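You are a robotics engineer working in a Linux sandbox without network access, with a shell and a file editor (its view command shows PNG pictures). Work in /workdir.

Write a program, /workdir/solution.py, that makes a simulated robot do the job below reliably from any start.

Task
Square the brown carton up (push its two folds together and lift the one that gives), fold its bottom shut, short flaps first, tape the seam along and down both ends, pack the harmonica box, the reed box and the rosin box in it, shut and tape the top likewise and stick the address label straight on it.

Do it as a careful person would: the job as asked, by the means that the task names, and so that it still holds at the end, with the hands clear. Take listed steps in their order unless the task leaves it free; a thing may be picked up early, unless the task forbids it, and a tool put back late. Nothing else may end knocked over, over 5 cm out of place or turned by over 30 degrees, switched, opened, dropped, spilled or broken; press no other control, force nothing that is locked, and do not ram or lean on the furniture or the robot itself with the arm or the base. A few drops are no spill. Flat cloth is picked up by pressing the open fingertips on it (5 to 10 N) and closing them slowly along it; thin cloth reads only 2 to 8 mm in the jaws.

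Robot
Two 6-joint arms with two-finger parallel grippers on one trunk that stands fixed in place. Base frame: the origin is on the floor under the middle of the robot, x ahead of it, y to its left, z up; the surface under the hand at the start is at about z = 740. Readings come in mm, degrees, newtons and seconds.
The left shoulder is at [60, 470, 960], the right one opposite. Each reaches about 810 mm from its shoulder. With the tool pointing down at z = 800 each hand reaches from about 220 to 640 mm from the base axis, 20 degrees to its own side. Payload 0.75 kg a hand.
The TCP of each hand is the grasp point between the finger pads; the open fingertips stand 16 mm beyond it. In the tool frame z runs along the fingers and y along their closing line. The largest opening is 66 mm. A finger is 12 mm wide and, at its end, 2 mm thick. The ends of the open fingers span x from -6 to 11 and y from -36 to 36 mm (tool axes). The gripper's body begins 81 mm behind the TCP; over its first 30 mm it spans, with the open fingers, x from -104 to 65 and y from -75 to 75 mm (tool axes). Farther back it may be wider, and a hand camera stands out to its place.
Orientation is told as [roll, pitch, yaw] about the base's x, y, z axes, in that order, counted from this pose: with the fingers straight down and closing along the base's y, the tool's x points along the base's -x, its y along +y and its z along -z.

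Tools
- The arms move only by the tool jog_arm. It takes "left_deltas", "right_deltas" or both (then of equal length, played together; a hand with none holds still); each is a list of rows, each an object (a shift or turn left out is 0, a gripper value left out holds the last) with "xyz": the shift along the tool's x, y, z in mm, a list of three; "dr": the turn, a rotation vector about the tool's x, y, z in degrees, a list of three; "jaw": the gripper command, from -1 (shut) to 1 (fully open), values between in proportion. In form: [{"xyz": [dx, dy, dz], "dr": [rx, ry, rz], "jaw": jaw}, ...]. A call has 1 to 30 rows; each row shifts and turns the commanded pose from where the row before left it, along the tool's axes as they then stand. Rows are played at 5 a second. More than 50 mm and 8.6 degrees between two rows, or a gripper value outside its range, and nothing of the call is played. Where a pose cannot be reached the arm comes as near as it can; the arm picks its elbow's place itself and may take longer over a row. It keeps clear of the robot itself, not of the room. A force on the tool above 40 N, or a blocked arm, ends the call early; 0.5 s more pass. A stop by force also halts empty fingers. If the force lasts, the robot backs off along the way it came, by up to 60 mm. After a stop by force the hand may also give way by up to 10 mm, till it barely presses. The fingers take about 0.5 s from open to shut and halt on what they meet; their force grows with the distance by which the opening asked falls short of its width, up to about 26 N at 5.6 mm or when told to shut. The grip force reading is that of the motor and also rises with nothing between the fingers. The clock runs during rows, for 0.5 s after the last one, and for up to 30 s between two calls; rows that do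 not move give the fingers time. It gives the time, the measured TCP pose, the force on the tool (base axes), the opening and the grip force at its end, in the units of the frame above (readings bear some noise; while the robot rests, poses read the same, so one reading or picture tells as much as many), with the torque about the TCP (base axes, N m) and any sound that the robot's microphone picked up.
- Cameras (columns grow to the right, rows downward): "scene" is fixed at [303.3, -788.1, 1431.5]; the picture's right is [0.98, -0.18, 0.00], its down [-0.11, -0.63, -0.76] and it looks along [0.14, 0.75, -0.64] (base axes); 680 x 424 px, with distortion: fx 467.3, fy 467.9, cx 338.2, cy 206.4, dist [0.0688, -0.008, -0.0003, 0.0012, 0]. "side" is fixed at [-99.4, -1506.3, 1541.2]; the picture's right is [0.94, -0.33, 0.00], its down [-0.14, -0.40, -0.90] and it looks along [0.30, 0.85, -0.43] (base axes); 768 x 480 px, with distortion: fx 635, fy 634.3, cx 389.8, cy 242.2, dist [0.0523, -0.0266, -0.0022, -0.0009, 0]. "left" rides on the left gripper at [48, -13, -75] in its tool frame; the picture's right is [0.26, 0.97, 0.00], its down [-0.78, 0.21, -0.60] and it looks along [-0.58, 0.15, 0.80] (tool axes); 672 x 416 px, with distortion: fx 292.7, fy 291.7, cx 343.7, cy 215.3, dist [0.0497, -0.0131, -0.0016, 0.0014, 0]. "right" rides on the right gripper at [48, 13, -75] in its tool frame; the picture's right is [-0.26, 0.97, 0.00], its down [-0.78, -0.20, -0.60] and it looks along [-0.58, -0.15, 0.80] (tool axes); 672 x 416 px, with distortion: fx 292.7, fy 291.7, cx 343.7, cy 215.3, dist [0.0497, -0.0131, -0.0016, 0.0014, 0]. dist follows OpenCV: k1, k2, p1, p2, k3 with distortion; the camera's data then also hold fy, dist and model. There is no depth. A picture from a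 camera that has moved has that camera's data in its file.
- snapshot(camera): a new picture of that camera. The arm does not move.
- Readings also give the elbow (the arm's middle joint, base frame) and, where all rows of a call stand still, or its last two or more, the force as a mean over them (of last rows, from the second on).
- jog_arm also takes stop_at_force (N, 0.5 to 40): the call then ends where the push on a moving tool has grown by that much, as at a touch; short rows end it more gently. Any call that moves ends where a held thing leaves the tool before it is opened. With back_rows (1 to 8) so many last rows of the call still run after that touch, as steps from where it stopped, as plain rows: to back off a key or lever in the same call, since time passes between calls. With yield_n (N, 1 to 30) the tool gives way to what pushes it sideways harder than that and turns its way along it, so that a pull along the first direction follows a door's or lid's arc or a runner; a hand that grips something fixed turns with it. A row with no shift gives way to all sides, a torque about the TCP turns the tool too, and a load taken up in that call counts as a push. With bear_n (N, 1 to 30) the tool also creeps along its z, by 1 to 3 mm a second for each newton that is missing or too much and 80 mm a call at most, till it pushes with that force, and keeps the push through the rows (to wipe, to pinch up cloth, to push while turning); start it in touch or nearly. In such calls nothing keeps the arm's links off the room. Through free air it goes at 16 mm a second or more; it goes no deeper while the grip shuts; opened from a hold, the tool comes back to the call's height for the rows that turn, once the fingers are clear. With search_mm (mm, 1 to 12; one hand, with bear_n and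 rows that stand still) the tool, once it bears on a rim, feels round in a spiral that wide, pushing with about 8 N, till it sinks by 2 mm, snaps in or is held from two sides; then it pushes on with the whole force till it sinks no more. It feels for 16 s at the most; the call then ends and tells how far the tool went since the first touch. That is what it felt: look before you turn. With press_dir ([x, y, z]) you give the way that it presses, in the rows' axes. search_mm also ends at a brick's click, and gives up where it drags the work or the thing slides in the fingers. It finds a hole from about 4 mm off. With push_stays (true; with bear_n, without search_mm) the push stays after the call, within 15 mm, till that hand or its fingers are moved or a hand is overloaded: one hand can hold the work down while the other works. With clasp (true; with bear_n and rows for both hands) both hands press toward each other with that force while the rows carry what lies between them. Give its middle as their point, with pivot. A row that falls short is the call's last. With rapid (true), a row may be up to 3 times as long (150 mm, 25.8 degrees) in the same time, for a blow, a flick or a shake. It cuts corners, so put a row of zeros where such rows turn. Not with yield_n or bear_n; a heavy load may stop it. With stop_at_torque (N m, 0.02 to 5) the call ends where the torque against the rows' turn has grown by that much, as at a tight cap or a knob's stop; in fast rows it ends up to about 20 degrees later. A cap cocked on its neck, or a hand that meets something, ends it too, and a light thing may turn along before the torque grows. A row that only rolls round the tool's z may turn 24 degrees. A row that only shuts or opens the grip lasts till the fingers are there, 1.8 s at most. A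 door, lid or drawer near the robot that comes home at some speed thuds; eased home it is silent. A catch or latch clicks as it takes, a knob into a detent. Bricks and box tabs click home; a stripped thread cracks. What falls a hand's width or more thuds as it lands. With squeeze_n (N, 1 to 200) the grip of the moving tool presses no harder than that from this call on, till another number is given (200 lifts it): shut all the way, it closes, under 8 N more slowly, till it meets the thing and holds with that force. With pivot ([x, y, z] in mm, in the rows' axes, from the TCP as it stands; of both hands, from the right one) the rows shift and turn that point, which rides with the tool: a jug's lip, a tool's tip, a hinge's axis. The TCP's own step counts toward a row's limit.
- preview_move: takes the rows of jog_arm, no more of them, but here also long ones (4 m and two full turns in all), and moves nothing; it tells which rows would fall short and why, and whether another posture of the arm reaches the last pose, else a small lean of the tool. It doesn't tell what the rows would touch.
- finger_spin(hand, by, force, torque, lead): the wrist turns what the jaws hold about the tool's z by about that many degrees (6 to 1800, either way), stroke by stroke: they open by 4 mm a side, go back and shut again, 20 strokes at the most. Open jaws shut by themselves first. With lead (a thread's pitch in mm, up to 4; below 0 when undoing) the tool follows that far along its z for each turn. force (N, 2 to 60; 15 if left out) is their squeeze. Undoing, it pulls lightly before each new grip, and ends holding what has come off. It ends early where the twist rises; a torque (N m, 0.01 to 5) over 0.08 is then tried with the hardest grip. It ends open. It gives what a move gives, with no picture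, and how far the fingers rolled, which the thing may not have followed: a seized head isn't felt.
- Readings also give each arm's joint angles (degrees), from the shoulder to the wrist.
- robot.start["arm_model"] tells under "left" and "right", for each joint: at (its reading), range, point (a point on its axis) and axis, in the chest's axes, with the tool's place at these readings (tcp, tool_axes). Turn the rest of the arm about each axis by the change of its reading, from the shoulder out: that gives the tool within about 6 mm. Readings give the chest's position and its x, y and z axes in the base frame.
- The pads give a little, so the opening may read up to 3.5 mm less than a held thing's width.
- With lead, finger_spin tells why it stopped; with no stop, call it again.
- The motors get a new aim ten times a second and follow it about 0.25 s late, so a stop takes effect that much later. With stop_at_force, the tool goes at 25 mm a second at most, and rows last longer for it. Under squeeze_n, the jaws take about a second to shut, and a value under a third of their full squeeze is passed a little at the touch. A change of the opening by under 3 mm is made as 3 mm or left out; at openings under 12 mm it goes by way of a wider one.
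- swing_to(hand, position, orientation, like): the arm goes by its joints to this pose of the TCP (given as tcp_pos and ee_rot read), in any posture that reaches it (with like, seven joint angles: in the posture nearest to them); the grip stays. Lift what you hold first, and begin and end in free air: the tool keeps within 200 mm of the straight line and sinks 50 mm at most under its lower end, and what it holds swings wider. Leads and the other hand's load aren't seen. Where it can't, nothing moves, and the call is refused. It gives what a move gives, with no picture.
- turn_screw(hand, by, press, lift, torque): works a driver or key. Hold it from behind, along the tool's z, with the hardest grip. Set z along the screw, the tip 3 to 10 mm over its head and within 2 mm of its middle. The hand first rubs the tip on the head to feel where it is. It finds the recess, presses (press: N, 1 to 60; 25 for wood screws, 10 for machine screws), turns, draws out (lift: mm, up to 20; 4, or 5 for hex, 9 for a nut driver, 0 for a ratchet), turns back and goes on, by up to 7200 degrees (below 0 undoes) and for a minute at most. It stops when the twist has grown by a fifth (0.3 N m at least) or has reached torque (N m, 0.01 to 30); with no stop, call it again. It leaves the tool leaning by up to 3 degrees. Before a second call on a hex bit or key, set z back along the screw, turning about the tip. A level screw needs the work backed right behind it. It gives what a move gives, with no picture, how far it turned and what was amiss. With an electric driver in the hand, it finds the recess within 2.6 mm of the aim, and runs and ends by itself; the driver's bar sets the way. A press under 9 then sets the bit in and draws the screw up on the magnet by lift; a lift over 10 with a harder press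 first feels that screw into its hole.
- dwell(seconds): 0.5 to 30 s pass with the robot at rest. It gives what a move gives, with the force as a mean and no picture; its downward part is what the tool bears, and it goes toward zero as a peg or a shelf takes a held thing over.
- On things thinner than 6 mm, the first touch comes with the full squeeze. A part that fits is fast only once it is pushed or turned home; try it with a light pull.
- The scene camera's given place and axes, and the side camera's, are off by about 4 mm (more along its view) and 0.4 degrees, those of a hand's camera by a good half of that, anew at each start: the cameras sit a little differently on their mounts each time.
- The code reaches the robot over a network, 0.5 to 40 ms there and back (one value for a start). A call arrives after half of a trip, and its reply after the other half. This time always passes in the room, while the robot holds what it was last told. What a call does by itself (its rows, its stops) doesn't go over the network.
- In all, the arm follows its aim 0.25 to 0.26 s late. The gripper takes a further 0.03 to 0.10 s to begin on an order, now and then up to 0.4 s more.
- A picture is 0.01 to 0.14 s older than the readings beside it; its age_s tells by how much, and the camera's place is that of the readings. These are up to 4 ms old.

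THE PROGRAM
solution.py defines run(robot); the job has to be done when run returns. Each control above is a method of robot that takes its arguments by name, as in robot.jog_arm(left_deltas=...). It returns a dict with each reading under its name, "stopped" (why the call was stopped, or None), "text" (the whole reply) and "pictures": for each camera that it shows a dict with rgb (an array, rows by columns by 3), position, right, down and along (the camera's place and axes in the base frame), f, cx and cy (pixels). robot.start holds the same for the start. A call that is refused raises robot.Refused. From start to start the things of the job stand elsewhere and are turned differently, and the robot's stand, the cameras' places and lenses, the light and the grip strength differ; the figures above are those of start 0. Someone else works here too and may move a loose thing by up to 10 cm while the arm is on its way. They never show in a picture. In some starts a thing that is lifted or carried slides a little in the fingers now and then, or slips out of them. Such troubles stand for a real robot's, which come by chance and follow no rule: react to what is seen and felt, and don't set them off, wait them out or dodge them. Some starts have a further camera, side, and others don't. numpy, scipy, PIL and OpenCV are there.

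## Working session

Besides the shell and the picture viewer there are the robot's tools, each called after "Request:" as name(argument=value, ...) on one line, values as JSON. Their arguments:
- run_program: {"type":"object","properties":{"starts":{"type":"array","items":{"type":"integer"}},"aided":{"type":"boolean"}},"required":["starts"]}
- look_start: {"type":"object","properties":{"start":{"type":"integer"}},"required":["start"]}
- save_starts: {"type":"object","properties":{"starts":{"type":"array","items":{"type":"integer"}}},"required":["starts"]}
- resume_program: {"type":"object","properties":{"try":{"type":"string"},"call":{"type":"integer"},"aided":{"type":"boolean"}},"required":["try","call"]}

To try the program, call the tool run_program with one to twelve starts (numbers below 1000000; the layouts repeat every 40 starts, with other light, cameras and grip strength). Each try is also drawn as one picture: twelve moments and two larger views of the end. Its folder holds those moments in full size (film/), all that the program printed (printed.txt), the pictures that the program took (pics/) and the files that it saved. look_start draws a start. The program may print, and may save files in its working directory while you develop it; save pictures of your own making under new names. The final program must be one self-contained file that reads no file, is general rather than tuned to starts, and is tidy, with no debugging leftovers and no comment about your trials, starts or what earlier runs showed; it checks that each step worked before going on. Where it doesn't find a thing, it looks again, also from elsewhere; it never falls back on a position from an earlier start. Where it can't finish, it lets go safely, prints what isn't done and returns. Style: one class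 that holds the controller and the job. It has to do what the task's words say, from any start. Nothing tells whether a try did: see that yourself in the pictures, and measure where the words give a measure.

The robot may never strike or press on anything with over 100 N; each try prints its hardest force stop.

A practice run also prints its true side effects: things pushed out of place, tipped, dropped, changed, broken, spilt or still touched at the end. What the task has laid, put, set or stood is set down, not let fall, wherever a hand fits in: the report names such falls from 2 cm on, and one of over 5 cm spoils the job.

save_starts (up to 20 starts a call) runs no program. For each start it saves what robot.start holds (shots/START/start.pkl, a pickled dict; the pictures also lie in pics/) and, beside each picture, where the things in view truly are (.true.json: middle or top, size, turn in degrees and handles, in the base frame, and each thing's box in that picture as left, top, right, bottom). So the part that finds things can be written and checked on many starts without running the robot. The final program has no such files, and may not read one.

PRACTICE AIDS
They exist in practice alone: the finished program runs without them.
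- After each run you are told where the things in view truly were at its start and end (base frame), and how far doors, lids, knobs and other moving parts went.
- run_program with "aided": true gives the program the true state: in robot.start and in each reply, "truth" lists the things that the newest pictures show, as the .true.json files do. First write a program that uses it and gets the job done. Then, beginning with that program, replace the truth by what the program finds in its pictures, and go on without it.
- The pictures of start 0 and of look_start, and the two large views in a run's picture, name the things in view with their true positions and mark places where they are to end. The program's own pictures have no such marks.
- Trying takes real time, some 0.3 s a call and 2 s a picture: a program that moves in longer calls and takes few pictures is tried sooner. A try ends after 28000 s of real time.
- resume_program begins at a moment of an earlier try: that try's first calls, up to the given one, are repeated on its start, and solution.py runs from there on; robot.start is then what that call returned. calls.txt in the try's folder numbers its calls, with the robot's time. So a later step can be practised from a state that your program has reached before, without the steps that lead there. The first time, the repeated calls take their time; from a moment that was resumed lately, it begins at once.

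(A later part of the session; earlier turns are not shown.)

```bash
cd /workdir && cat work/src/20_ctl.py work/src/30_see.py
```

```text
class Packer:
    """Drives the two arms, finds the things in the pictures and does the job."""

    def __init__(self, robot):
        self.robot = robot
        self.last = dict(robot.start)
        self.random = np.random.default_rng(0)
        self.offset = {h: np.zeros(6) for h in HANDS}  # true joint angles minus read ones
        self.shift = {h: np.zeros(3) for h in HANDS}  # the shoulder's true place minus its given one
        self.bias = {h: np.zeros(6) for h in HANDS}  # where the joints rest beyond what sag() tells
        self.play = {h: np.zeros(6) for h in HANDS}  # the way each joint last moved
        self.burden = {h: (0, np.zeros(3)) for h in HANDS}  # the weight that a hand carries, and its middle
        self.aimed = {h: self.joints(h) for h in HANDS}
        self.command = {h: forward(h, self.drive(h, self.aimed[h], 0)) for h in HANDS}
        self.anchored = {h: False for h in HANDS}  # whether the robot is known to hold self.command
        self.load = {h: np.zeros((0, 4)) for h in HANDS}  # what a hand carries, as balls
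        self.mount = {h: seen_from(self.pose(h), camera_pose(robot.start["pictures"][h])) for h in HANDS}
        self.skew = {camera: np.zeros(6) for camera in robot.start["pictures"]}  # how each camera is off its given pose
        self.grey = {}  # the table's colour in each camera
        self.things = {}
        self.places = {}  # where the carton is to stand, and where the gun belongs
        self.on_gun = None  # the right hand's pose in the frame of the gun that it holds
        self.bare, self.edge = None, None  # where on GRID the table is bare, and the x of its near edge
        self.room = {"table": block((500, 0, TABLE - 200), (2000, 3000, 400)),
                     "shelf": block((-100, 0, 690), (566, 1300, 288)),
                     "wall": block((500, 900, 1000), (3000, 500, 2000))}

    # ---- Moving the arms

    def call(self, name, **arguments):
        reply = getattr(self.robot, name)(**arguments)
        self.last.update(reply)
        return reply

    def joints(self, hand):
        return np.delete(vec(*self.last[hand + "_joint angles"]), 2) + self.offset[hand]

    def pose(self, hand):
        """Where the tool is: its reading, corrected by what the pictures have told of the arm."""
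        q = self.joints(hand)
        (p0, axes0), (p1, axes1) = forward(hand, q - self.offset[hand]), shifted(forward(hand, q), self.shift[hand])
        roll, pitch, yaw = self.last[hand + "_ee_rot"]
        return self.last[hand + "_tcp_pos"] + p1 - p0, axes1 @ axes0.T @ rz(yaw) @ ry(pitch) @ rx(roll) @ DOWN

    def goal(self, hand):
        return shifted(forward(hand, self.aimed[hand]), self.shift[hand])

    def postures(self, hand, pose):
        return inverse(hand, shifted(pose, -self.shift[hand]))

    def miss(self, hand):
        """How far something keeps the tool from its goal."""
        return self.pose(hand)[0] - self.goal(hand)[0]

    def gap(self, hand):
        return self.last[hand + "_finger_gap"]

    def drive(self, hand, q, play):
        """The joint command under which the arm comes to rest at q."""
        weight, middle = self.burden[hand]
        return (q - self.offset[hand] - self.bias[hand] - sag(hand, q) + FRICTION_LAG * play
                + give(hand, q, weight * UP, middle))

    def play_joints(self, paths, hold=0, **options):
        """Plays equally long lists of joint angles, one a hand."""
        paths = {h: list(qs) + [qs[-1]] * hold for h, qs in paths.items()}
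        for first in range(0, len(next(iter(paths.values()))), 30):
            rows = {hand: [] for hand in paths}
            for hand, qs in paths.items():
                for q in qs[first:first + 30]:
                    self.play[hand] = np.clip(self.play[hand] + (q - self.aimed[hand]) * 4, -1, 1)
                    (p0, axes0), (p1, axes1) = self.command[hand], forward(hand, self.drive(hand, q, self.play[hand]))
                    rows[hand].append({"xyz": (axes0.T @ (p1 - p0)).tolist(), "dr": turn_between(axes0, axes1).tolist()})
                    self.command[hand], self.aimed[hand] = (p1, axes1), q
            self.jog(rows, **options)

    def jog(self, rows, **options):
        """Plays rows, a list a hand. Raises if the robot stops them."""
        try:
            stopped = self.call("jog_arm", **{hand + "_deltas": rows[hand] for hand in rows}, **options)["stopped"]
        except self.robot.Refused as refusal:
            stopped = str(refusal)
        if stopped:
            for hand in rows:
                self.aimed[hand], self.play[hand], self.anchored[hand] = self.joints(hand), np.zeros(6), False
                self.command[hand] = forward(hand, self.drive(hand, self.aimed[hand], 0))
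            raise RuntimeError("a move was stopped: " + stopped)

    def chain(self, ways, begin, step, angle):
        """Joint angles, a list a hand, from begin along lists of poses in straight lines and small steps. Also gives
        the places of the poses in these lists. None where a pose can't be reached without a jump."""
        paths, marks = {h: [begin[h]] for h in ways}, [0]
        for k in range(len(next(iter(ways.values())))):
            starts = {h: forward(h, paths[h][-1]) for h in ways}
            moves = {h: (ways[h][k][0] - self.shift[h] - p, turn_between(axes, ways[h][k][1])) for h, (p, axes) in starts.items()}
            full = 1 / math.ceil(max(max(np.linalg.norm(d) / step, np.linalg.norm(w) / angle, 1) - 1e-6
                                     for d, w in moves.values()))
            done, stride = 0, full
            while done < 1 - 1e-6:
                share, found = min(done + stride, 1), {}
                for h, (p, axes) in starts.items():
                    pose = p + share * moves[h][0], axes @ turn(share * moves[h][1])
                    found[h] = next((q for q in inverse(h, pose) if np.abs(q - paths[h][-1]).max() < 2 * angle + 4), None)
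                if any(q is None for q in found.values()):
                    stride /= 2
                    if stride < full / 10:
                        return None
                    continue
                done, stride = share, min(2 * stride, full)
                for h in ways:
                    paths[h].append(found[h])
            marks.append(len(paths[h]) - 1)
        return paths, marks

    def follow(self, ways, step=20, angle=5, **options):
        """Takes one hand or both along lists of poses in straight lines."""
        found = self.chain(ways, self.aimed, step, angle)
        if not found:
            raise RuntimeError("a pose is out of reach")
        if len(found[1]) > 1:
            self.play_joints({h: path[1:] for h, path in found[0].items()}, **options)

    def go(self, hand, *poses, **options):
        self.follow({hand: poses}, **options)

    def nudge(self, hand, by, **options):
        self.go(hand, shifted(self.goal(hand), by), **options)

    def settle(self, poses, rounds=2, limit=20):
        """Brings the tools' points to these poses against light loads, by aiming beyond them."""
        for _ in range(rounds):
            beyond = {h: self.goal(h)[0] - self.pose(h)[0] for h in poses}
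            if max(np.linalg.norm(self.pose(h)[0] - pose[0]) for h, pose in poses.items()) < 1:
                break
            self.follow({h: [shifted(pose, np.clip(beyond[h], -limit, limit))] for h, pose in poses.items()}, step=6, hold=1)

    def grip(self, gaps, **options):
        """Sets the opening of one hand or both."""
        self.jog({hand: [{"jaw": 2 * gap / OPENING - 1}] * 3 for hand, gap in gaps.items()}, **options)

    def learn(self, hand):
        """In free air: takes what the arm is off its goal into the next commands."""
        self.bias[hand] += 0.6 * np.clip(self.joints(hand) - self.aimed[hand], -3, 3)

    def swing(self, hand, target):
        """In free air: moves the arm by its joints, and so sets its command outright, which rows only add to."""
        q = self.drive(hand, target, self.play[hand])
        position, axes = forward(hand, q)
        angles = Rotation.from_matrix(axes @ DOWN.T).as_euler("xyz", degrees=True)
        try:
            reply = self.call("swing_to", hand=hand, position=position.tolist(), orientation=angles.tolist(),
                              like=np.insert(q, 2, 0).tolist())
        except self.robot.Refused as refusal:
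            self.note("swing refused", refusal)
            return False
        self.aimed[hand], self.command[hand], self.anchored[hand] = target, (position, axes), not reply["stopped"]
        return True

    def adopt(self, hand):
        """Goes on from where the arm is, after it has failed to follow."""
        self.aimed[hand], self.play[hand], self.anchored[hand] = self.joints(hand), np.zeros(6), False
        if not self.swing(hand, self.aimed[hand]):
            raise RuntimeError(f"the {hand} arm doesn't follow")

    # ---- Keeping clear of things

    def balls(self, hand, q, gap=None):
        """The arm and what it carries as balls (x, y, z, radius) in the base frame."""
        (tcp, axes), elbow, wrist, _ = linkage(hand, q)
        finger = FINGER + (0, (self.gap(hand) if gap is None else gap) / 2, 0, 0)
        tool = carried((tcp, axes), np.vstack([finger, finger * (1, -1, 1, 1), GRIPPER, self.load[hand]]))
        links = np.vstack([np.linspace(wrist, elbow, 7), np.linspace(elbow, SHOULDER[hand], 6)[1:]])
        return np.vstack([tool, np.column_stack([links, np.full(len(links), 45)])]) + (*self.shift[hand], 0)

    def clearance(self, hand, q, ignore=(), other=None, fingers=True, gap=None):
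        """The least distance from the arm to the room, to its own upper part and to the other arm's balls."""
        balls = self.balls(hand, q, gap)[0 if fingers else 2 * len(FINGER):]
        column = [(*SHOULDER[h][:2], z, 85) for h in HANDS for z in (860, 930)]
        return min(room_between(balls, self.obstacles(*ignore)), distance(balls[:-12], np.vstack([balls[-5:], column])) - 10,
                   math.inf if other is None else distance(balls, other) - 10)

    def obstacles(self, *ignore):
        return [box for name, boxes in self.room.items() if name not in ignore for box in boxes]

    def other_arm(self, hand):
        other = LEFT if hand == RIGHT else RIGHT
        return self.balls(other, self.aimed[other])

    def route(self, hand, target):
        """The legs, as pairs of joint angles, of a way through free air to target."""
        start, other = self.aimed[hand], self.other_arm(hand)
        ends = [(forward(hand, q)[0], self.clearance(hand, q, other=other) - 3) for q in (start, target)]

        def clear(q):
            tcp = forward(hand, q)[0]
            need = min([30] + [room + 0.15 * np.linalg.norm(tcp - place) for place, room in ends])
            return self.clearance(hand, q, other=other) >= need

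        def free(a, b):
            path = [q for leg in legs(a, b) for q in strides(hand, *leg)]
            return all(clear(q) for q in path[3::4]) and all(clear(q) for q in path)

        def exits(q):
            poses = [shifted(backed(forward(hand, q), back), rise * UP) for back, rise in ((0, 60), (50, 30), (0, 150), (80, 100))]
            return ([c for pose in poses for c in inverse(hand, pose) if np.abs(c - q).max() < 60]
                    + [vec(q[0], -15, 110, *q[3:]), vec(15, -25, 115, *q[3:])])

        nodes, fresh, known = [start, target], exits(start) + exits(target), {}
        for spread in np.linspace(1, 3, 6):
            nodes += [q for q in fresh if slack(q) > 5 and abs(q[4]) > 14 and clear(q)]
            costs = np.array([[20 + np.abs((b - a) * (2, 2, 1.5, 1, 1, 0.7)).max() + 60 * (a[4] * b[4] < 0) for b in nodes]
                              for a in nodes])
            while True:
                for edge, fine in known.items():
                    costs[edge] *= fine
                before = dijkstra(costs, indices=0, return_predecessors=True)[1]
                if before[1] < 0:
                    break
                edges = [(before[1], 1)]
                while edges[0][0]:
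                    edges.insert(0, (before[edges[0][0]], edges[0][0]))
                for i, j in edges:
                    if (i, j) not in known:
                        known[i, j] = known[j, i] = free(nodes[i], nodes[j])
                    if not known[i, j]:
                        break
                else:
                    return [leg for i, j in edges for leg in legs(nodes[i], nodes[j])]
            fresh = [start + self.random.random() * (target - start) + vec(0, -12, -8, 0, 0, 0)
                     + spread * self.random.normal(0, (12, 12, 12, 25, 25, 25)) for _ in range(25)]
        raise RuntimeError(f"the {hand} arm finds no free way")

    def travel(self, hand, target):
        """Takes the arm through free air to these joint angles."""
        for _ in range(3):
            for straightens, group in itertools.groupby(self.route(hand, target), lambda leg: leg[0][4] * leg[1][4] < 0):
                path = [q for leg in group for q in strides(hand, *leg)]
                if not (straightens and self.swing(hand, path[-1])):
                    self.play_joints({hand: path})
                if np.abs(self.joints(hand) - path[-1]).max() > 12:
                    self.note("astray", self.joints(hand), path[-1])
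                    self.adopt(hand)
                    break
            else:
                if not self.anchored[hand]:
                    self.swing(hand, target)
                self.learn(hand)
                return
        raise RuntimeError(f"the {hand} arm doesn't get where it is sent")

    def rate(self, hand, poses, ignore=(), gap=None, other=None, absent=()):
        """The best way to hold the arm along poses, as a score and the joint angles at each; under 0 it won't do."""
        best = (-1000, None)
        if not all(self.postures(hand, pose) for pose in poses):
            return best
        for first in self.postures(hand, poses[0]):
            found = self.chain({hand: poses[1:]}, {hand: first}, 60, 15)
            if not found:
                continue
            path = found[0][hand]
            ease = min(min(slack(q) - 4, abs(q[4]) - 10, (q[2] - 26) * 0.7) for q in path)
            if ease > 0:
                room = min(self.clearance(hand, q, ignore, other, False, gap) for q in path)
                ease = min(ease, room - 3, self.clearance(hand, first, absent, other, True, gap) - 5)
            score = ease if ease < 0 else min(ease, 25) + 10 / (1 + np.abs(first - self.aimed[hand]).max() / 100)
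            best = max(best, (score, [path[k] for k in found[1]]), key=lambda entry: entry[0])
        return best

    def choose(self, hand, way, options, **checks):
        """Of the options, the one whose poses way(*option) suit the arm best, and the joint angles to begin with."""
        other = self.other_arm(hand)
        rated = [(*self.rate(hand, way(*option), other=other, **checks), option) for option in options]
        score, path, option = max(rated, key=lambda entry: entry[0])
        self.note(hand, "chooses", option, "score %.0f" % score)
        if score < 0:
            raise RuntimeError(f"the {hand} hand has no room or reach for the next move")
        return option, path[0]

    def ready(self, hand, way, options, **checks):
        """Takes an arm to the beginning of those poses way(*option) that suit it best, and gives these."""
        option, q = self.choose(hand, way, options, **checks)
        self.travel(hand, q)
        return way(*option)

    def ready_both(self, way, options, common=((),), **checks):
        """Takes both arms to the beginning of those poses way(hand, *common option, *own option) that suit them best
        and keep them apart, and gives these."""
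        def rated(hand, shared):
            entries = [(*self.rate(hand, way(hand, *shared, *own), **checks), (*shared, *own)) for own in options[hand]]
            return [(score, path, option, [self.balls(hand, q) for q in path])
                    for score, path, option in sorted(entries, key=lambda entry: -entry[0])[:8] if score >= 0]

        def merit(pair):
            room = min(distance(a, b) for a, b in zip(pair[0][3], pair[1][3]))
            return min(pair[0][0], pair[1][0], room - 5) + 0.01 * (pair[0][0] + pair[1][0])

        pairs = [pair for shared in common for pair in itertools.product(rated(LEFT, shared), rated(RIGHT, shared))]
        best = max(pairs, key=merit, default=None)
        if best is None or merit(best) < 0:
            raise RuntimeError("the two hands have no room or reach for the next move")
        self.note("both choose", best[0][2], best[1][2], "score %.0f" % merit(best))
        for hand, entry in zip(HANDS, best):
            self.travel(hand, entry[1][0])
        return {hand: way(hand, *entry[2]) for hand, entry in zip(HANDS, best)}

    # ---- Finding things

    def snap(self, camera):
        """Takes a picture. Its colours are divided by the table's, and what the dark arms hide is marked."""
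        picture = self.call("snapshot", camera=camera)["pictures"][camera]
        view = SimpleNamespace(camera=camera, told=camera_pose(picture), distortion=picture.get("dist", [0] * 5),
                               focal=vec(picture["f"], picture.get("fy", picture["f"])), centre=vec(picture["cx"], picture["cy"]),
                               read=self.joints(camera) - self.offset[camera] if camera in HANDS else None,
                               rgb=cv2.GaussianBlur(picture["rgb"].astype(np.float32), (0, 0), 0.6))
        if camera in self.grey:
            self.balance(view)
        return view

    def balance(self, view):
        view.balanced, view.likeness = view.rgb / self.grey[view.camera], {}
        dark = (view.balanced.max(axis=2) < 0.5) & (np.ptp(view.balanced, axis=2) < 0.1)
        thick = cv2.morphologyEx(dark.astype(np.uint8), cv2.MORPH_OPEN, np.ones((7, 7)))
        view.hidden = cv2.dilate(thick, np.ones((5, 5))).astype(np.float32)

    def learn_grey(self, views):
        """Takes the colour of the table as each camera sees it."""
        for camera in {view.camera for view in views}:
            colours = np.vstack([self.from_above(view, view.rgb, TABLE)[20:70].reshape(-1, 3) for view in views if view.camera == camera])
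            colours = colours[colours.min(axis=1) > 60]
            least_brown = colours[np.argsort(colours[:, 0] / colours[:, 2])]
            self.grey[camera] = np.median(least_brown[len(colours) // 10:len(colours) // 2], axis=0)
        for view in views:
            self.balance(view)

    def eye(self, view, arm=None, skew=None):
        """Where the camera truly was."""
        camera = view.camera
        skew = self.skew[camera] if skew is None else skew
        pose = placed(view.told, (skew[:3], turn(skew[3:])))
        if camera not in HANDS:
            return pose
        offset, shift = (self.offset[camera], self.shift[camera]) if arm is None else (arm[:6], arm[6:])
        return placed(shifted(forward(camera, view.read + offset), shift), seen_from(forward(camera, view.read), pose))

    def from_above(self, view, image, height, beyond=0):
        """An image of a view, laid out on the level GRID at a height."""
        points = np.column_stack([GRID.reshape(-1, 2), np.full(GRID.size // 2, height)])
        return sample(image, project(view, self.eye(view), points).reshape(GRID.shape), beyond)

    def search(self, sought, views, within=2000, turns=range(0, 360, 6)):
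        """Sets a thing that stands level to the place and turn at which it best shows its colour, and its surroundings don't."""
        solids = sought.shape(*sought.extras)
        lines = np.array([pair for solid in solids for pair in itertools.combinations(0.9 * solid + 0.1 * solid.mean(axis=0), 2)])
        lengths = np.linalg.norm(lines[:, 1] - lines[:, 0], axis=1)
        lines = lines[self.random.choice(len(lines), 100, p=lengths / lengths.sum())]
        corners = np.vstack(solids)
        ring = np.array([corners[np.argmax(corners @ (way + UP / 100))] + 20 * way for way in (rz(a)[0] for a in range(5, 366, 15))])
        along = np.cumsum([0, *np.linalg.norm(np.diff(ring, axis=0), axis=1)])
        around = np.column_stack([np.interp(np.linspace(0, along[-1], 40), along, values) for values in ring.T])
        points = np.vstack([lines[:, 0] + self.random.random((100, 1)) * (lines[:, 1] - lines[:, 0]), around])
        weights = [1 / len(lines)] * len(lines) + [-0.5 / len(around)] * len(around)
        heights = np.round(points[:, 2] / 15) * 15 + sought.frame[0][2]
        maps = {}
        for height in set(heights):
            sight = [1 - self.from_above(view, view.hidden, height, 1) for view in views]
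            shown = [np.clip(1.6 * self.from_above(view, likeness(view, sought.colour), height) - 0.3, 0, 1) for view in views]
            maps[height] = np.sum(np.multiply(sight, shown), axis=0) / (np.sum(sight, axis=0) + 0.3)
        allowed = np.linalg.norm(GRID - sought.frame[0][:2], axis=2) < within
        best = 0, sought.frame
        for axes in (rz(angle) @ sought.frame[1] for angle in turns):
            score = allowed * sum(weight * cv2.warpAffine(maps[height], vec((1, 0, -y), (0, 1, -x)), GRID.shape[1::-1])
                                  for weight, height, (x, y, _) in zip(weights, heights, points @ axes.T / CELL))
            if score.max() > best[0]:
                best = score.max(), (vec(*GRID.reshape(-1, 2)[score.argmax()], sought.frame[0][2]), axes)
        sought.frame = best[1]
        return best[0]

    def fit(self, things, views, reaches=(14, 10, 7, 4, 3, 3), calibrate=False):
        """Moves things, and if asked the cameras and arms, till the things' outlines lie on the pictures' edges."""
        hands, cameras = (HANDS, sorted(self.grey)) if calibrate else ((), ())
        spreads = [each.spread for each in things] + [ARM_SPREAD for _ in hands] + [SKEW_SPREAD[int(c in HANDS)] for c in cameras]
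        splits = np.cumsum([len(s) for s in spreads])[:-1]
        spread = np.concatenate(spreads)
        values = np.concatenate([0 * each.spread for each in things] + [np.append(self.offset[h], self.shift[h]) for h in hands]
                                + [self.skew[c] for c in cameras])
        changes = np.diag(spread)[spread > 0]

        def state(values):
            parts = iter(np.split(values, splits))
            poses = [((each.frame[0] + v[:3], turn(v[3:6]) @ each.frame[1]), each.extras + v[6:]) for each, v in zip(things, parts)]
            return poses, dict(zip(hands, parts)), dict(zip(cameras, parts))

        def scene(values):
            poses, arms, skews = state(values)
            return ([[frame[0] + solid @ frame[1].T for solid in each.shape(*extras)] for each, (frame, extras) in zip(things, poses)],
                    [self.eye(view, arms.get(view.camera), skews.get(view.camera)) for view in views])

        def misses(values):
            solids, eyes = scene(values)
            corners = [np.vstack(shape) for shape in solids]
            return np.concatenate([[]] + [((project(views[v], eyes[v], corners[t][i] + share * (corners[t][j] - corners[t][i]))
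                                            - pixels) * outward).sum(axis=1) for t, v, i, j, share, pixels, outward in matches])

        for reach in reaches:
            solids, eyes = scene(values)
            matches, counts = [], np.zeros((len(things), 2))
            for (t, each), (v, view) in itertools.product(enumerate(things), enumerate(views)):
                i, j, share = outline(solids[t], eyes[v], 8 / view.focal[0])
                if not len(i):
                    continue
                corners = np.vstack(solids[t])
                pixels, ahead = (project(view, eyes[v], corners[i] + s * (corners[j] - corners[i])) for s in (share, share + 0.01))
                outward = (ahead - pixels)[:, ::-1] * (1, -1) / (np.linalg.norm(ahead - pixels, axis=1, keepdims=True) + 1e-9)
                away, found, in_sight = edges(view, each.colour, pixels, outward, reach)
                counts[t] += np.sum(found & in_sight & (np.abs(away) < 1.5)), np.sum(in_sight)
                matches.append((t, v, *[a[found] for a in (i, j, share, pixels + away[:, None] * outward, outward)]))
            errors = misses(values)
            slopes = np.column_stack([(misses(values + 1e-3 * change) - errors) * 1e3 for change in changes])
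            step = np.zeros(len(changes))
            for soft in (0.3 + reach / 8) * vec(4, 2, 1, 1, 1, 1):
                weighted = slopes.T / (1 + ((errors + slopes @ step) / soft) ** 2)
                step = -np.linalg.solve(weighted @ slopes + np.eye(len(step)), weighted @ errors + values[spread > 0] / spread[spread > 0])
            values = values + step @ changes
        poses, arms, skews = state(values)
        self.debug = matches, misses(values), scene(values)
        for each, pose, (agreeing, in_sight) in zip(things, poses, counts):
            (each.frame, each.extras), each.agreement = pose, agreeing / (in_sight + 5)
        for hand, arm in arms.items():
            self.aimed[hand] = self.aimed[hand] + arm[:6] - self.offset[hand]
            self.offset[hand], self.shift[hand] = arm[:6], arm[6:]
        self.skew.update(skews)
```

```bash
cd /workdir && cat work/src/35_survey.py work/src/40_plan.py work/src/50_square.py work/src/52_stand.py
```

```text
    def register(self, name, found):
        """Keeps a thing that was found, and takes it as an obstacle."""
        self.things[name] = found
        if name in ("gun", "label"):
            self.room[name] = blocks(found.frame, *(GUN_BOXES if name == "gun" else FEEDER_BOXES))
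        else:
            corners = np.vstack(found.shape(*found.extras))
            self.room[name] = blocks(found.frame, ((corners.max(axis=0) + corners.min(axis=0)) / 2, np.ptp(corners, axis=0)))

    def find(self, sought, views, within=2000, twins=(0,)):
        """Searches and fits a thing. Of its turns by twins, which look much alike, it keeps the one that fits best."""
        self.search(sought, views, within)
        tries = [thing(sought.shape, sought.colour, (sought.frame[0], sought.frame[1] @ rz(twin)), sought.extras) for twin in twins]
        for each in tries:
            self.fit([each], views)
        return max(tries, key=lambda each: each.agreement)

    def fixed_views(self):
        return [self.snap(camera) for camera in self.skew if camera not in HANDS]

    def look(self, hand, target, sights):
        """Takes a picture of target with a hand's camera, from the best of sights: azimuth, tilt and distance."""
        place, axes = self.mount[hand]

        def way(azimuth, tilt, reach, roll):
            sight = lean(azimuth, tilt, roll)
            tool = sight @ rz(90) @ rx(-10) @ axes.T
            return [(target - reach * sight[:, 2] - tool @ place, tool)]

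        options = [(*sight, roll) for sight in sights for roll in (0, 45, -45, 90, -90)]
        self.ready(hand, way, options)
        return self.snap(hand)

    def looks(self, target, hands, aside=0):
        """Pictures of target from the hands, with open fingers, and from the fixed cameras."""
        if any(self.gap(hand) < 60 for hand in hands):
            self.grip({hand: OPENING for hand in hands})
        views = []
        for hand in hands:
            azimuth = heading(target - SHOULDER[hand]) + aside
            views.append(self.look(hand, target, [(azimuth + by, tilt, 470) for by in (0, -15, 15) for tilt in (35, 48)]))
        return views + self.fixed_views()

    def identify(self, guesses, views):
        """The guess that fits the pictures best, once it is fitted; None if none fits, even after a search."""
        for within in (0, 150, 2000):
            tries = [thing(each.shape, each.colour, each.frame, each.extras) for each in guesses]
            for each in tries:
                if within:
                    self.search(each, views, within, sorted(range(-88, 90, 4), key=abs))
                self.fit([each], views)
            best = max(tries, key=lambda each: each.agreement)
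            if best.agreement > 0.5:
                return best
        return None

    def locate(self, name, *guesses, hands=HANDS):
        """Looks at a thing, if need be from several sides. It is expected as one of guesses, or else as it last was."""
        guesses = guesses or [self.things[name]]
        self.register(name, guesses[0])
        views = []
        for aside in (0, 35, -35):
            views += self.looks(guesses[0].frame[0], hands, aside)
            found = self.identify(guesses, views)
            if found:
                self.register(name, found)
                return found
        raise RuntimeError(f"the {name} isn't found")

    def confirm(self, name, *hands):
        """Checks from where the hands are that a thing has stayed in its place. Raises if it hasn't."""
        known = self.things[name]
        found = self.identify([known], [self.snap(hand) for hand in hands] + self.fixed_views())
        if found and (np.linalg.norm(found.frame[0] - known.frame[0]) > 12 or abs(turn_between(found.frame[1], known.frame[1])[2]) > 8):
            self.register(name, found)
            raise RuntimeError(f"the {name} has moved")
        return (found or known).frame

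    def survey(self):
        """Looks the table over, finds the things, and learns from their outlines how the arms and cameras are off."""
        self.room["unseen"] = block((500, 0, 780), (900, 1500, 80)) + block((820, -250, 880), (400, 700, 300))
        self.travel(RIGHT, REST)
        views = []
        for jitter in (0, 5):
            for hand in HANDS:
                for q in SURVEY[hand]:
                    self.travel(hand, q + jitter * vec(1, -1, -1, 1, 1, 1))
                    views.append(self.snap(hand))
                self.travel(hand, REST)
            views += self.fixed_views()
            if self.find_all(views):
                break
        else:
            raise RuntimeError("not all things were found")
        del self.room["unseen"]
        self.map_table(views)

    def find_all(self, views):
        self.learn_grey(views)
        flat = thing(flat_shape, "brown", level(0, 0, TABLE, 0))
        self.search(flat, views, turns=range(0, 180, 4))
        flats = [thing(flat_shape, "brown", (flat.frame[0], flat.frame[1] @ rz(about))) for about in (0, 180)]
        for each in flats:
            self.fit([each], views, (25, 18, 12, 8, 5, 4), calibrate=True)
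        found = {"carton": max(flats, key=lambda each: each.agreement)}
        self.fit([found["carton"]], views, (12, 8, 5), calibrate=True)
        for name, size in ITEMS.items():
            found[name] = self.find(thing(box_shape(size), ITEM_COLOURS[name], level(0, 0, TABLE + size[2] / 2, 0)), views, twins=(0, 90))
        found["gun"] = self.find(thing(gun_shape, "blue", level(0, 0, TABLE + 29, 0)), views)
        found["label"] = label = self.find(thing(label_shape, "white", level(0, 0, TABLE + 75, 0)), views)
        label.frame = level(*label.frame[0], wrap(yaw_of(label.frame), 180))
        self.fit(list(found.values()), views, (5, 4, 3), calibrate=True)
        for name, each in found.items():
            self.register(name, each)
        return min(each.agreement for each in found.values()) > 0.45

    def map_table(self, views):
        """Finds the bare table and its near edge, and takes whatever else stands at its far side as an obstacle."""
        colours = np.array([self.from_above(view, view.balanced, TABLE) for view in views])
        sight = np.array([self.from_above(view, view.hidden, TABLE, 1) == 0 for view in views])
        shade = colours.mean(axis=3)
        grey = sight & (np.ptp(colours, axis=3) < 0.07 * shade) & (np.abs(shade - 1) < 0.35)
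        self.bare = cv2.medianBlur((grey.sum(axis=0) > 0.3 * sight.sum(axis=0)).astype(np.uint8), 5)
        self.edge = GRID[np.argmax(self.bare[:, 25:-25].mean(axis=1) > 0.3), 0, 0] - CELL / 2
        known = [box for name in self.things for box in self.room[name]]
        other = [(x, y) for x, y in GRID[1::3, 1::3][cv2.dilate(self.bare, np.ones((5, 5)))[1::3, 1::3] == 0]
                 if x > self.edge + 400 and room_between(vec((x, y, TABLE, 0)), known) > 45]
        self.room["clutter"] = [box for middle in range(-700, 400, 60)
                                for box in block((190 + min([x for x, y in other if abs(y - middle) <= 30] + [900]), middle, 880), (400, 60, 280))]

    # ---- Making room

    def spot(self, wish, reach):
        """The carton's place near wish that is on the table, clear of the feeder and within reach of the left shoulder."""
        rim = rim_of(LENGTH, BREADTH, (20, 75))

        def merit(by):
            balls = carried(shifted(wish, by), rim)
            rooms = (balls[:, 0].min() - self.edge + 4, room_between(balls, self.room["label"] + self.room["clutter"]) - 20,
                     reach - np.linalg.norm((wish[0] + by - SHOULDER[LEFT])[:2]))
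            return -np.sum(np.minimum(rooms, 0) ** 2) - 0.5 * np.linalg.norm(by)

        return shifted(wish, max((vec(x, y, 0) for x in range(-48, 90, 4) for y in range(-40, 60, 4)), key=merit))

    def taping_place(self):
        return self.spot(level(384, -148, TABLE, -50), 700)

    def packing_place(self):
        return self.spot(level(335, -45, TABLE, -85), 600)

    def squaring_room(self, flat, *ignore):
        """How well the flat carton can be squared where flat puts it; under 0 it can't."""
        ignore = ("carton", "table", *ignore)
        fold = placed(flat, LEFT_FOLD)
        sweep = np.vstack([carried(fold, lattice(np.linspace(-137, 137, 7), np.linspace(-330, 20, 9), (75,), 0)),
                           carried(flat, rim_of(205, 137, (8,)))])
        room = min(room_between(sweep, self.obstacles(*ignore)), carried(flat, lattice((-215, 215), (-30,), (0,)))[:, 0].min() - self.edge)
        for hand, way, options in ((RIGHT, poking, [()]), (LEFT, stopping, [(90,), (-90,)]), (RIGHT, forking, [(90,), (-90,)])):
            if room >= 0:
                room = min(room, max(self.rate(hand, [placed(fold, pose) for pose in way(*option)], ignore,
                                               gap=OPENING * (way is forking), absent=ignore[2:])[0] for option in options))
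        return room

    def ready_to_square(self, *ignore):
        flat = self.things["carton"].frame
        return abs(wrap(yaw_of(flat) + 90)) < 28 and flat[0][0] < 470 and self.squaring_room(flat, *ignore) > 2

    def squaring_place(self, *ignore):
        """A place for the flat carton at which it can be squared, or None."""
        places = sorted(itertools.product(range(345, 461, 15), range(-310, -110, 15), range(-114, -65, 8)),
                        key=lambda p: math.hypot(p[0] - 390, p[1] + 250, 3 * (p[2] + 90)))
        frames = (level(x, y, TABLE, yaw) for x, y, yaw in places)
        return next((flat for flat in frames if self.squaring_room(flat, *ignore) > 9), None)

    def make_room(self):
        """Puts the gun and the small boxes aside where they are in the way, and slides the flat carton to where it can be squared."""
        flat = self.things["carton"].frame
        if not self.ready_to_square(*ITEMS):
            if self.squaring_place(*ITEMS) is None:
                self.take_gun()
                self.put_gun(level(*np.clip(self.places["gun"][0] + (30, -90, 0), (420, -720, 0), 1000), 10))
            flat = self.squaring_place(*ITEMS)
            if flat is None:
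                raise RuntimeError("there is no room to square the carton")
        zones = (blocks(flat, ((-80, 0, 0), (590, 300, 100))) + blocks(self.things["carton"].frame, ((0, 0, 0), (440, 300, 100)))
                 + blocks(self.taping_place(), ((0, 0, 0), (340, 260, 100))) + blocks(self.packing_place(), ((-60, 0, 0), (470, 260, 100))))
        for name in ITEMS:
            if room_between(self.footprint(name, self.things[name].frame), zones) < 0:
                self.park(name, zones)
        if not self.ready_to_square():
            self.slide_flat(flat)
            self.locate("carton")

    @staticmethod
    def footprint(name, frame, margin=0):
        return carried(frame, rim_of(ITEMS[name][0] / 2, ITEMS[name][1] / 2 + margin, (0,)))

    def park(self, name, zones):
        """Sets a small box down on bare table at the left, outside zones."""
        def free(frame):
            balls = self.footprint(name, frame, 25)
            cells = np.round((balls[:, :2] - GRID[0, 0]) / CELL).astype(int)
            return (self.bare[tuple(cells.T)].mean() > 0.9 and room_between(balls, self.obstacles("table", name)) > 18
                    and room_between(self.footprint(name, frame), zones) > 10)

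        spots = sorted(itertools.product(range(260, 580, 12), range(160, 420, 12)), key=lambda p: math.hypot(p[0] - 330, 3 * (p[1] - 280)))
        spot = next((frame for x, y in spots for frame in [level(x, y, TABLE + ITEMS[name][2] / 2, 0)] if free(frame)), None)
        if spot is None:
            raise RuntimeError(f"there is no room for the {name}")
        self.carry(name, [[placed(spot, level(0, 0, up, about)) for up in (60, 0)] for about in (0, 180)])
        self.confirm(name, LEFT)

    def slide_flat(self, goal):
        """Slides the flat carton to goal, by way of the place where it is best turned."""
        start = self.things["carton"].frame
        rim, obstacles = rim_of(205, 137, (8,)), self.obstacles("carton", "table", "shelf")
        swing = wrap(yaw_of(goal) - yaw_of(start))

        def track(via):
            return [start, *[(via, start[1] @ rz(share * swing)) for share in (0, 0.5, 1)], goal]

        def merit(via):
            marks = track(via)
            frames = [(a[0] + share * (b[0] - a[0]), a[1] @ turn(share * turn_between(a[1], b[1])))
                      for a, b in zip(marks, marks[1:]) for share in (0.2, 0.4, 0.6, 0.8, 1)]
            balls = np.vstack([carried(frame, rim) for frame in frames])
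            room = min(room_between(balls, obstacles), balls[:, 0].min() - 150, 15)
            return room - 0.02 * (np.linalg.norm(via - start[0]) + np.linalg.norm(via - goal[0]))

        middle = (start[0] + goal[0]) / 2
        self.drag("carton", track(max((middle + (x, y, 0) for x in range(-70, 71, 14) for y in range(-70, 71, 14)), key=merit)), 9)

    def drag(self, name, track, height):
        """Slides a thing along track, its frames, with the open right fingertips pressed on it at height."""
        def way(about):
            poses = [placed(frame, tip_at((0, 0, height), lean(about, 0))) for frame in track]
            return [shifted(poses[0], 60 * UP), *poses, shifted(poses[-1], 60 * UP)]

        self.grip({RIGHT: OPENING})
        poses = self.ready(RIGHT, way, [(about,) for about in range(0, 360, 45)], ignore=(name,))
        self.confirm(name, RIGHT)
        self.things[name].frame = track[-1]
        self.go(RIGHT, poses[1], *[pressing(RIGHT, pose, -7 * UP) for pose in poses[1:-1]], step=8, angle=4)
        self.settle({RIGHT: poses[-2]}, 3)
        self.show("dragged")
        self.go(RIGHT, *poses[-2:], step=10)

    # ---- Squaring the carton

    def square_up(self, over=138):
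        """Pushes the carton's two folds together, lifts the one that gives, and bends the creases so that they stay square."""
        carton = self.things["carton"]
        lying = carton.shape is flat_shape
        fold = placed(carton.frame, LEFT_FOLD if lying else level(-120, 0, -BREADTH, 90))
        angle = 0 if lying else carton.extras[0]

        def follow(step=8, **ways):
            self.follow({hand: [placed(fold, pose) for pose in poses] for hand, poses in ways.items()}, step=step)

        def ready(hand, way, options):
            option, q = self.choose(hand, lambda *option: [placed(fold, pose) for pose in way(*option)], options, ignore=("carton",))
            self.travel(hand, q)
            return option

        self.grip({LEFT: 0, RIGHT: 0})
        roll, = ready(LEFT, stopping, [(90,), (-90,)])
        if angle < 9:
            ready(RIGHT, poking, [()])
            self.confirm("carton")
            follow(6, left=[stop(roll, 0, 0, 12)], right=[poke(0, 0, 10, -4)])
            self.touch_table(LEFT, 4)
            self.touch_table(RIGHT, 4.5)
            follow(6, left=[stop(roll, 0)], right=[poke(0, 0)])
            self.show("in")
            angles = [0, 4, 8, 16, 25, 35, 45, 55, 65, 55, 45, 35, 25]
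            pushes = np.interp(angles, (8, 25), (1.2, 0.3))
            follow(left=[stop(roll, push) for push in pushes[:9]], right=[poke(*step) for step in zip(angles, pushes)][:9])
            self.show("65")
            follow(left=[stop(roll, push) for push in pushes[9:]], right=[poke(*step) for step in zip(angles, pushes)][9:])
            follow(right=[poke(25, 0, 20, 8), poke(25, 0, 30, 60)])
            self.show("poked")
            angle = 14
        else:
            follow(6, left=[stop(roll, 0, 0, 12), stop(roll)])
        self.grip({RIGHT: OPENING})
        twist, = ready(RIGHT, lambda roll: forking(roll, angle), [(90,), (-90,)])
        follow(20, right=[fork(twist, angle, 0, 0, 25, 8)])
        follow(right=[fork(twist, angle, 0, 0, 0, 3), *[fork(twist, a) for a in np.linspace(angle, 70, 10)[1:]]])
        self.show("70")
        follow(left=[stop(roll, 0, SHIFT, 0, 4)], right=[fork(twist, 70, SHIFT)])
        follow(right=[fork(twist, a, SHIFT) for a in (76, 82, 87)])
        for _ in range(3):
            moved = (self.miss(LEFT) @ fold[1])[1] + 2
            lead = moved - (self.miss(RIGHT) @ fold[1])[1]
            follow(right=[fork(twist, 87, SHIFT - lead)])
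        self.show("87")
        follow(10, left=[stop(roll, 0, SHIFT, 30, 20), stop(roll, 0, SHIFT, 90, 70)],
               right=[fork(twist, 92, SHIFT - lead), fork(twist, 100, SHIFT - (lead + moved) / 2)])
        follow(20, left=[stop(roll, 0, SHIFT, 150, 190)])
        angles = np.linspace(104, over, 10)
        slides = [SHIFT - moved + max(0, 170 * (cos(110) - cos(a))) for a in angles]
        follow(6, right=[fork(twist, *step) for step in zip(angles, slides)])
        self.show("over")
        for _ in range(2):
            self.call("dwell", seconds=30)
        self.show("dwelt")
        follow(right=[*[fork(twist, a, slides[-1]) for a in np.linspace(over, 88, 10)], fork(twist, 88, slides[-1], 0, 20, 45)])
        self.show("free")
        self.locate("carton", *[thing(tube_shape, "brown", placed(fold, level(0, -120 - slides[-1], BREADTH, -90)), (a,)) for a in (90, 70, 15)])

    def touch_table(self, hand, depth):
        """With the fingertips aimed depth into the table: takes the height at which they rest as the table's."""
        self.note("touch", hand, self.miss(hand)[2] - depth)
        self.shift[hand] = self.shift[hand] - np.clip(self.miss(hand)[2] - depth, -2, 2) * UP

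    def stand_up(self):
        """Takes the lying tube by its upper near flap and stands it at the taping place, that end up."""
        tube, place = self.things["carton"], self.taping_place()
        swing = turn_between(tube.frame[1], place[1])[2]

        def tipped(pitch, lift):
            """The tube pitched up over its far lower edge, which is drawn to its place on the way."""
            late = max(pitch, 60)
            frame = tube.frame[1] @ rz((late - 60) / 30 * swing)
            first = tube.frame[0] + tube.frame[1] @ vec(85 * cos(tube.extras[0]), -TALL, 0)
            last = place[0] + frame @ (vec(0, -BREADTH, 0) + rx(90 - late) @ vec(0, 2 * BREADTH, 2 * TALL))
            axes = frame @ rx(90 - pitch)
            centre = first + min(pitch / 50, 1) * (last - first) - axes @ vec(0, BREADTH, TALL)
            return vec(*centre[:2], TABLE + BREADTH * cos(pitch) + TALL * sin(pitch) + lift), axes

        def hold(box, along, tilt, roll, back=0):
            tool = lean(0, tilt, roll)
            flap = placed(box, (vec(0, BREADTH - 2, WALL), rx(-8)))
            return placed(flap, (vec(along, 0, TALL - WALL - 11) - back * tool[:, 2], tool))

        track = [tipped(*step) for step in zip((0, 10, 20, 30, 40, 50, 60, 68, 76, 84, 90), (0, 2, 3, 4, 6, 8, 8, 5, 4, 3, 0))]

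        def way(*option):
            return [hold(track[0], *option, 50), *[hold(box, *option) for box in track], hold(track[-1], *option, 50)]

        self.grip({LEFT: 48})
        poses = self.ready(LEFT, way, [(*spot, roll) for spot in ((-55, 50), (-70, 40), (-70, 30)) for roll in (0, 180)], ignore=("carton",))
        self.confirm("carton", LEFT)
        self.go(LEFT, poses[1], step=10)
        self.grip({LEFT: 0})
        self.show("pinched")
        self.go(LEFT, *poses[2:-1], step=10, angle=3)
        self.grip({LEFT: 40})
        self.go(LEFT, poses[-1], step=10)
        self.show("free")
        self.locate("carton", thing(upturned_shape, "brown", shifted(place, (TALL + WALL) * UP), (0,) * 4), tube)
```

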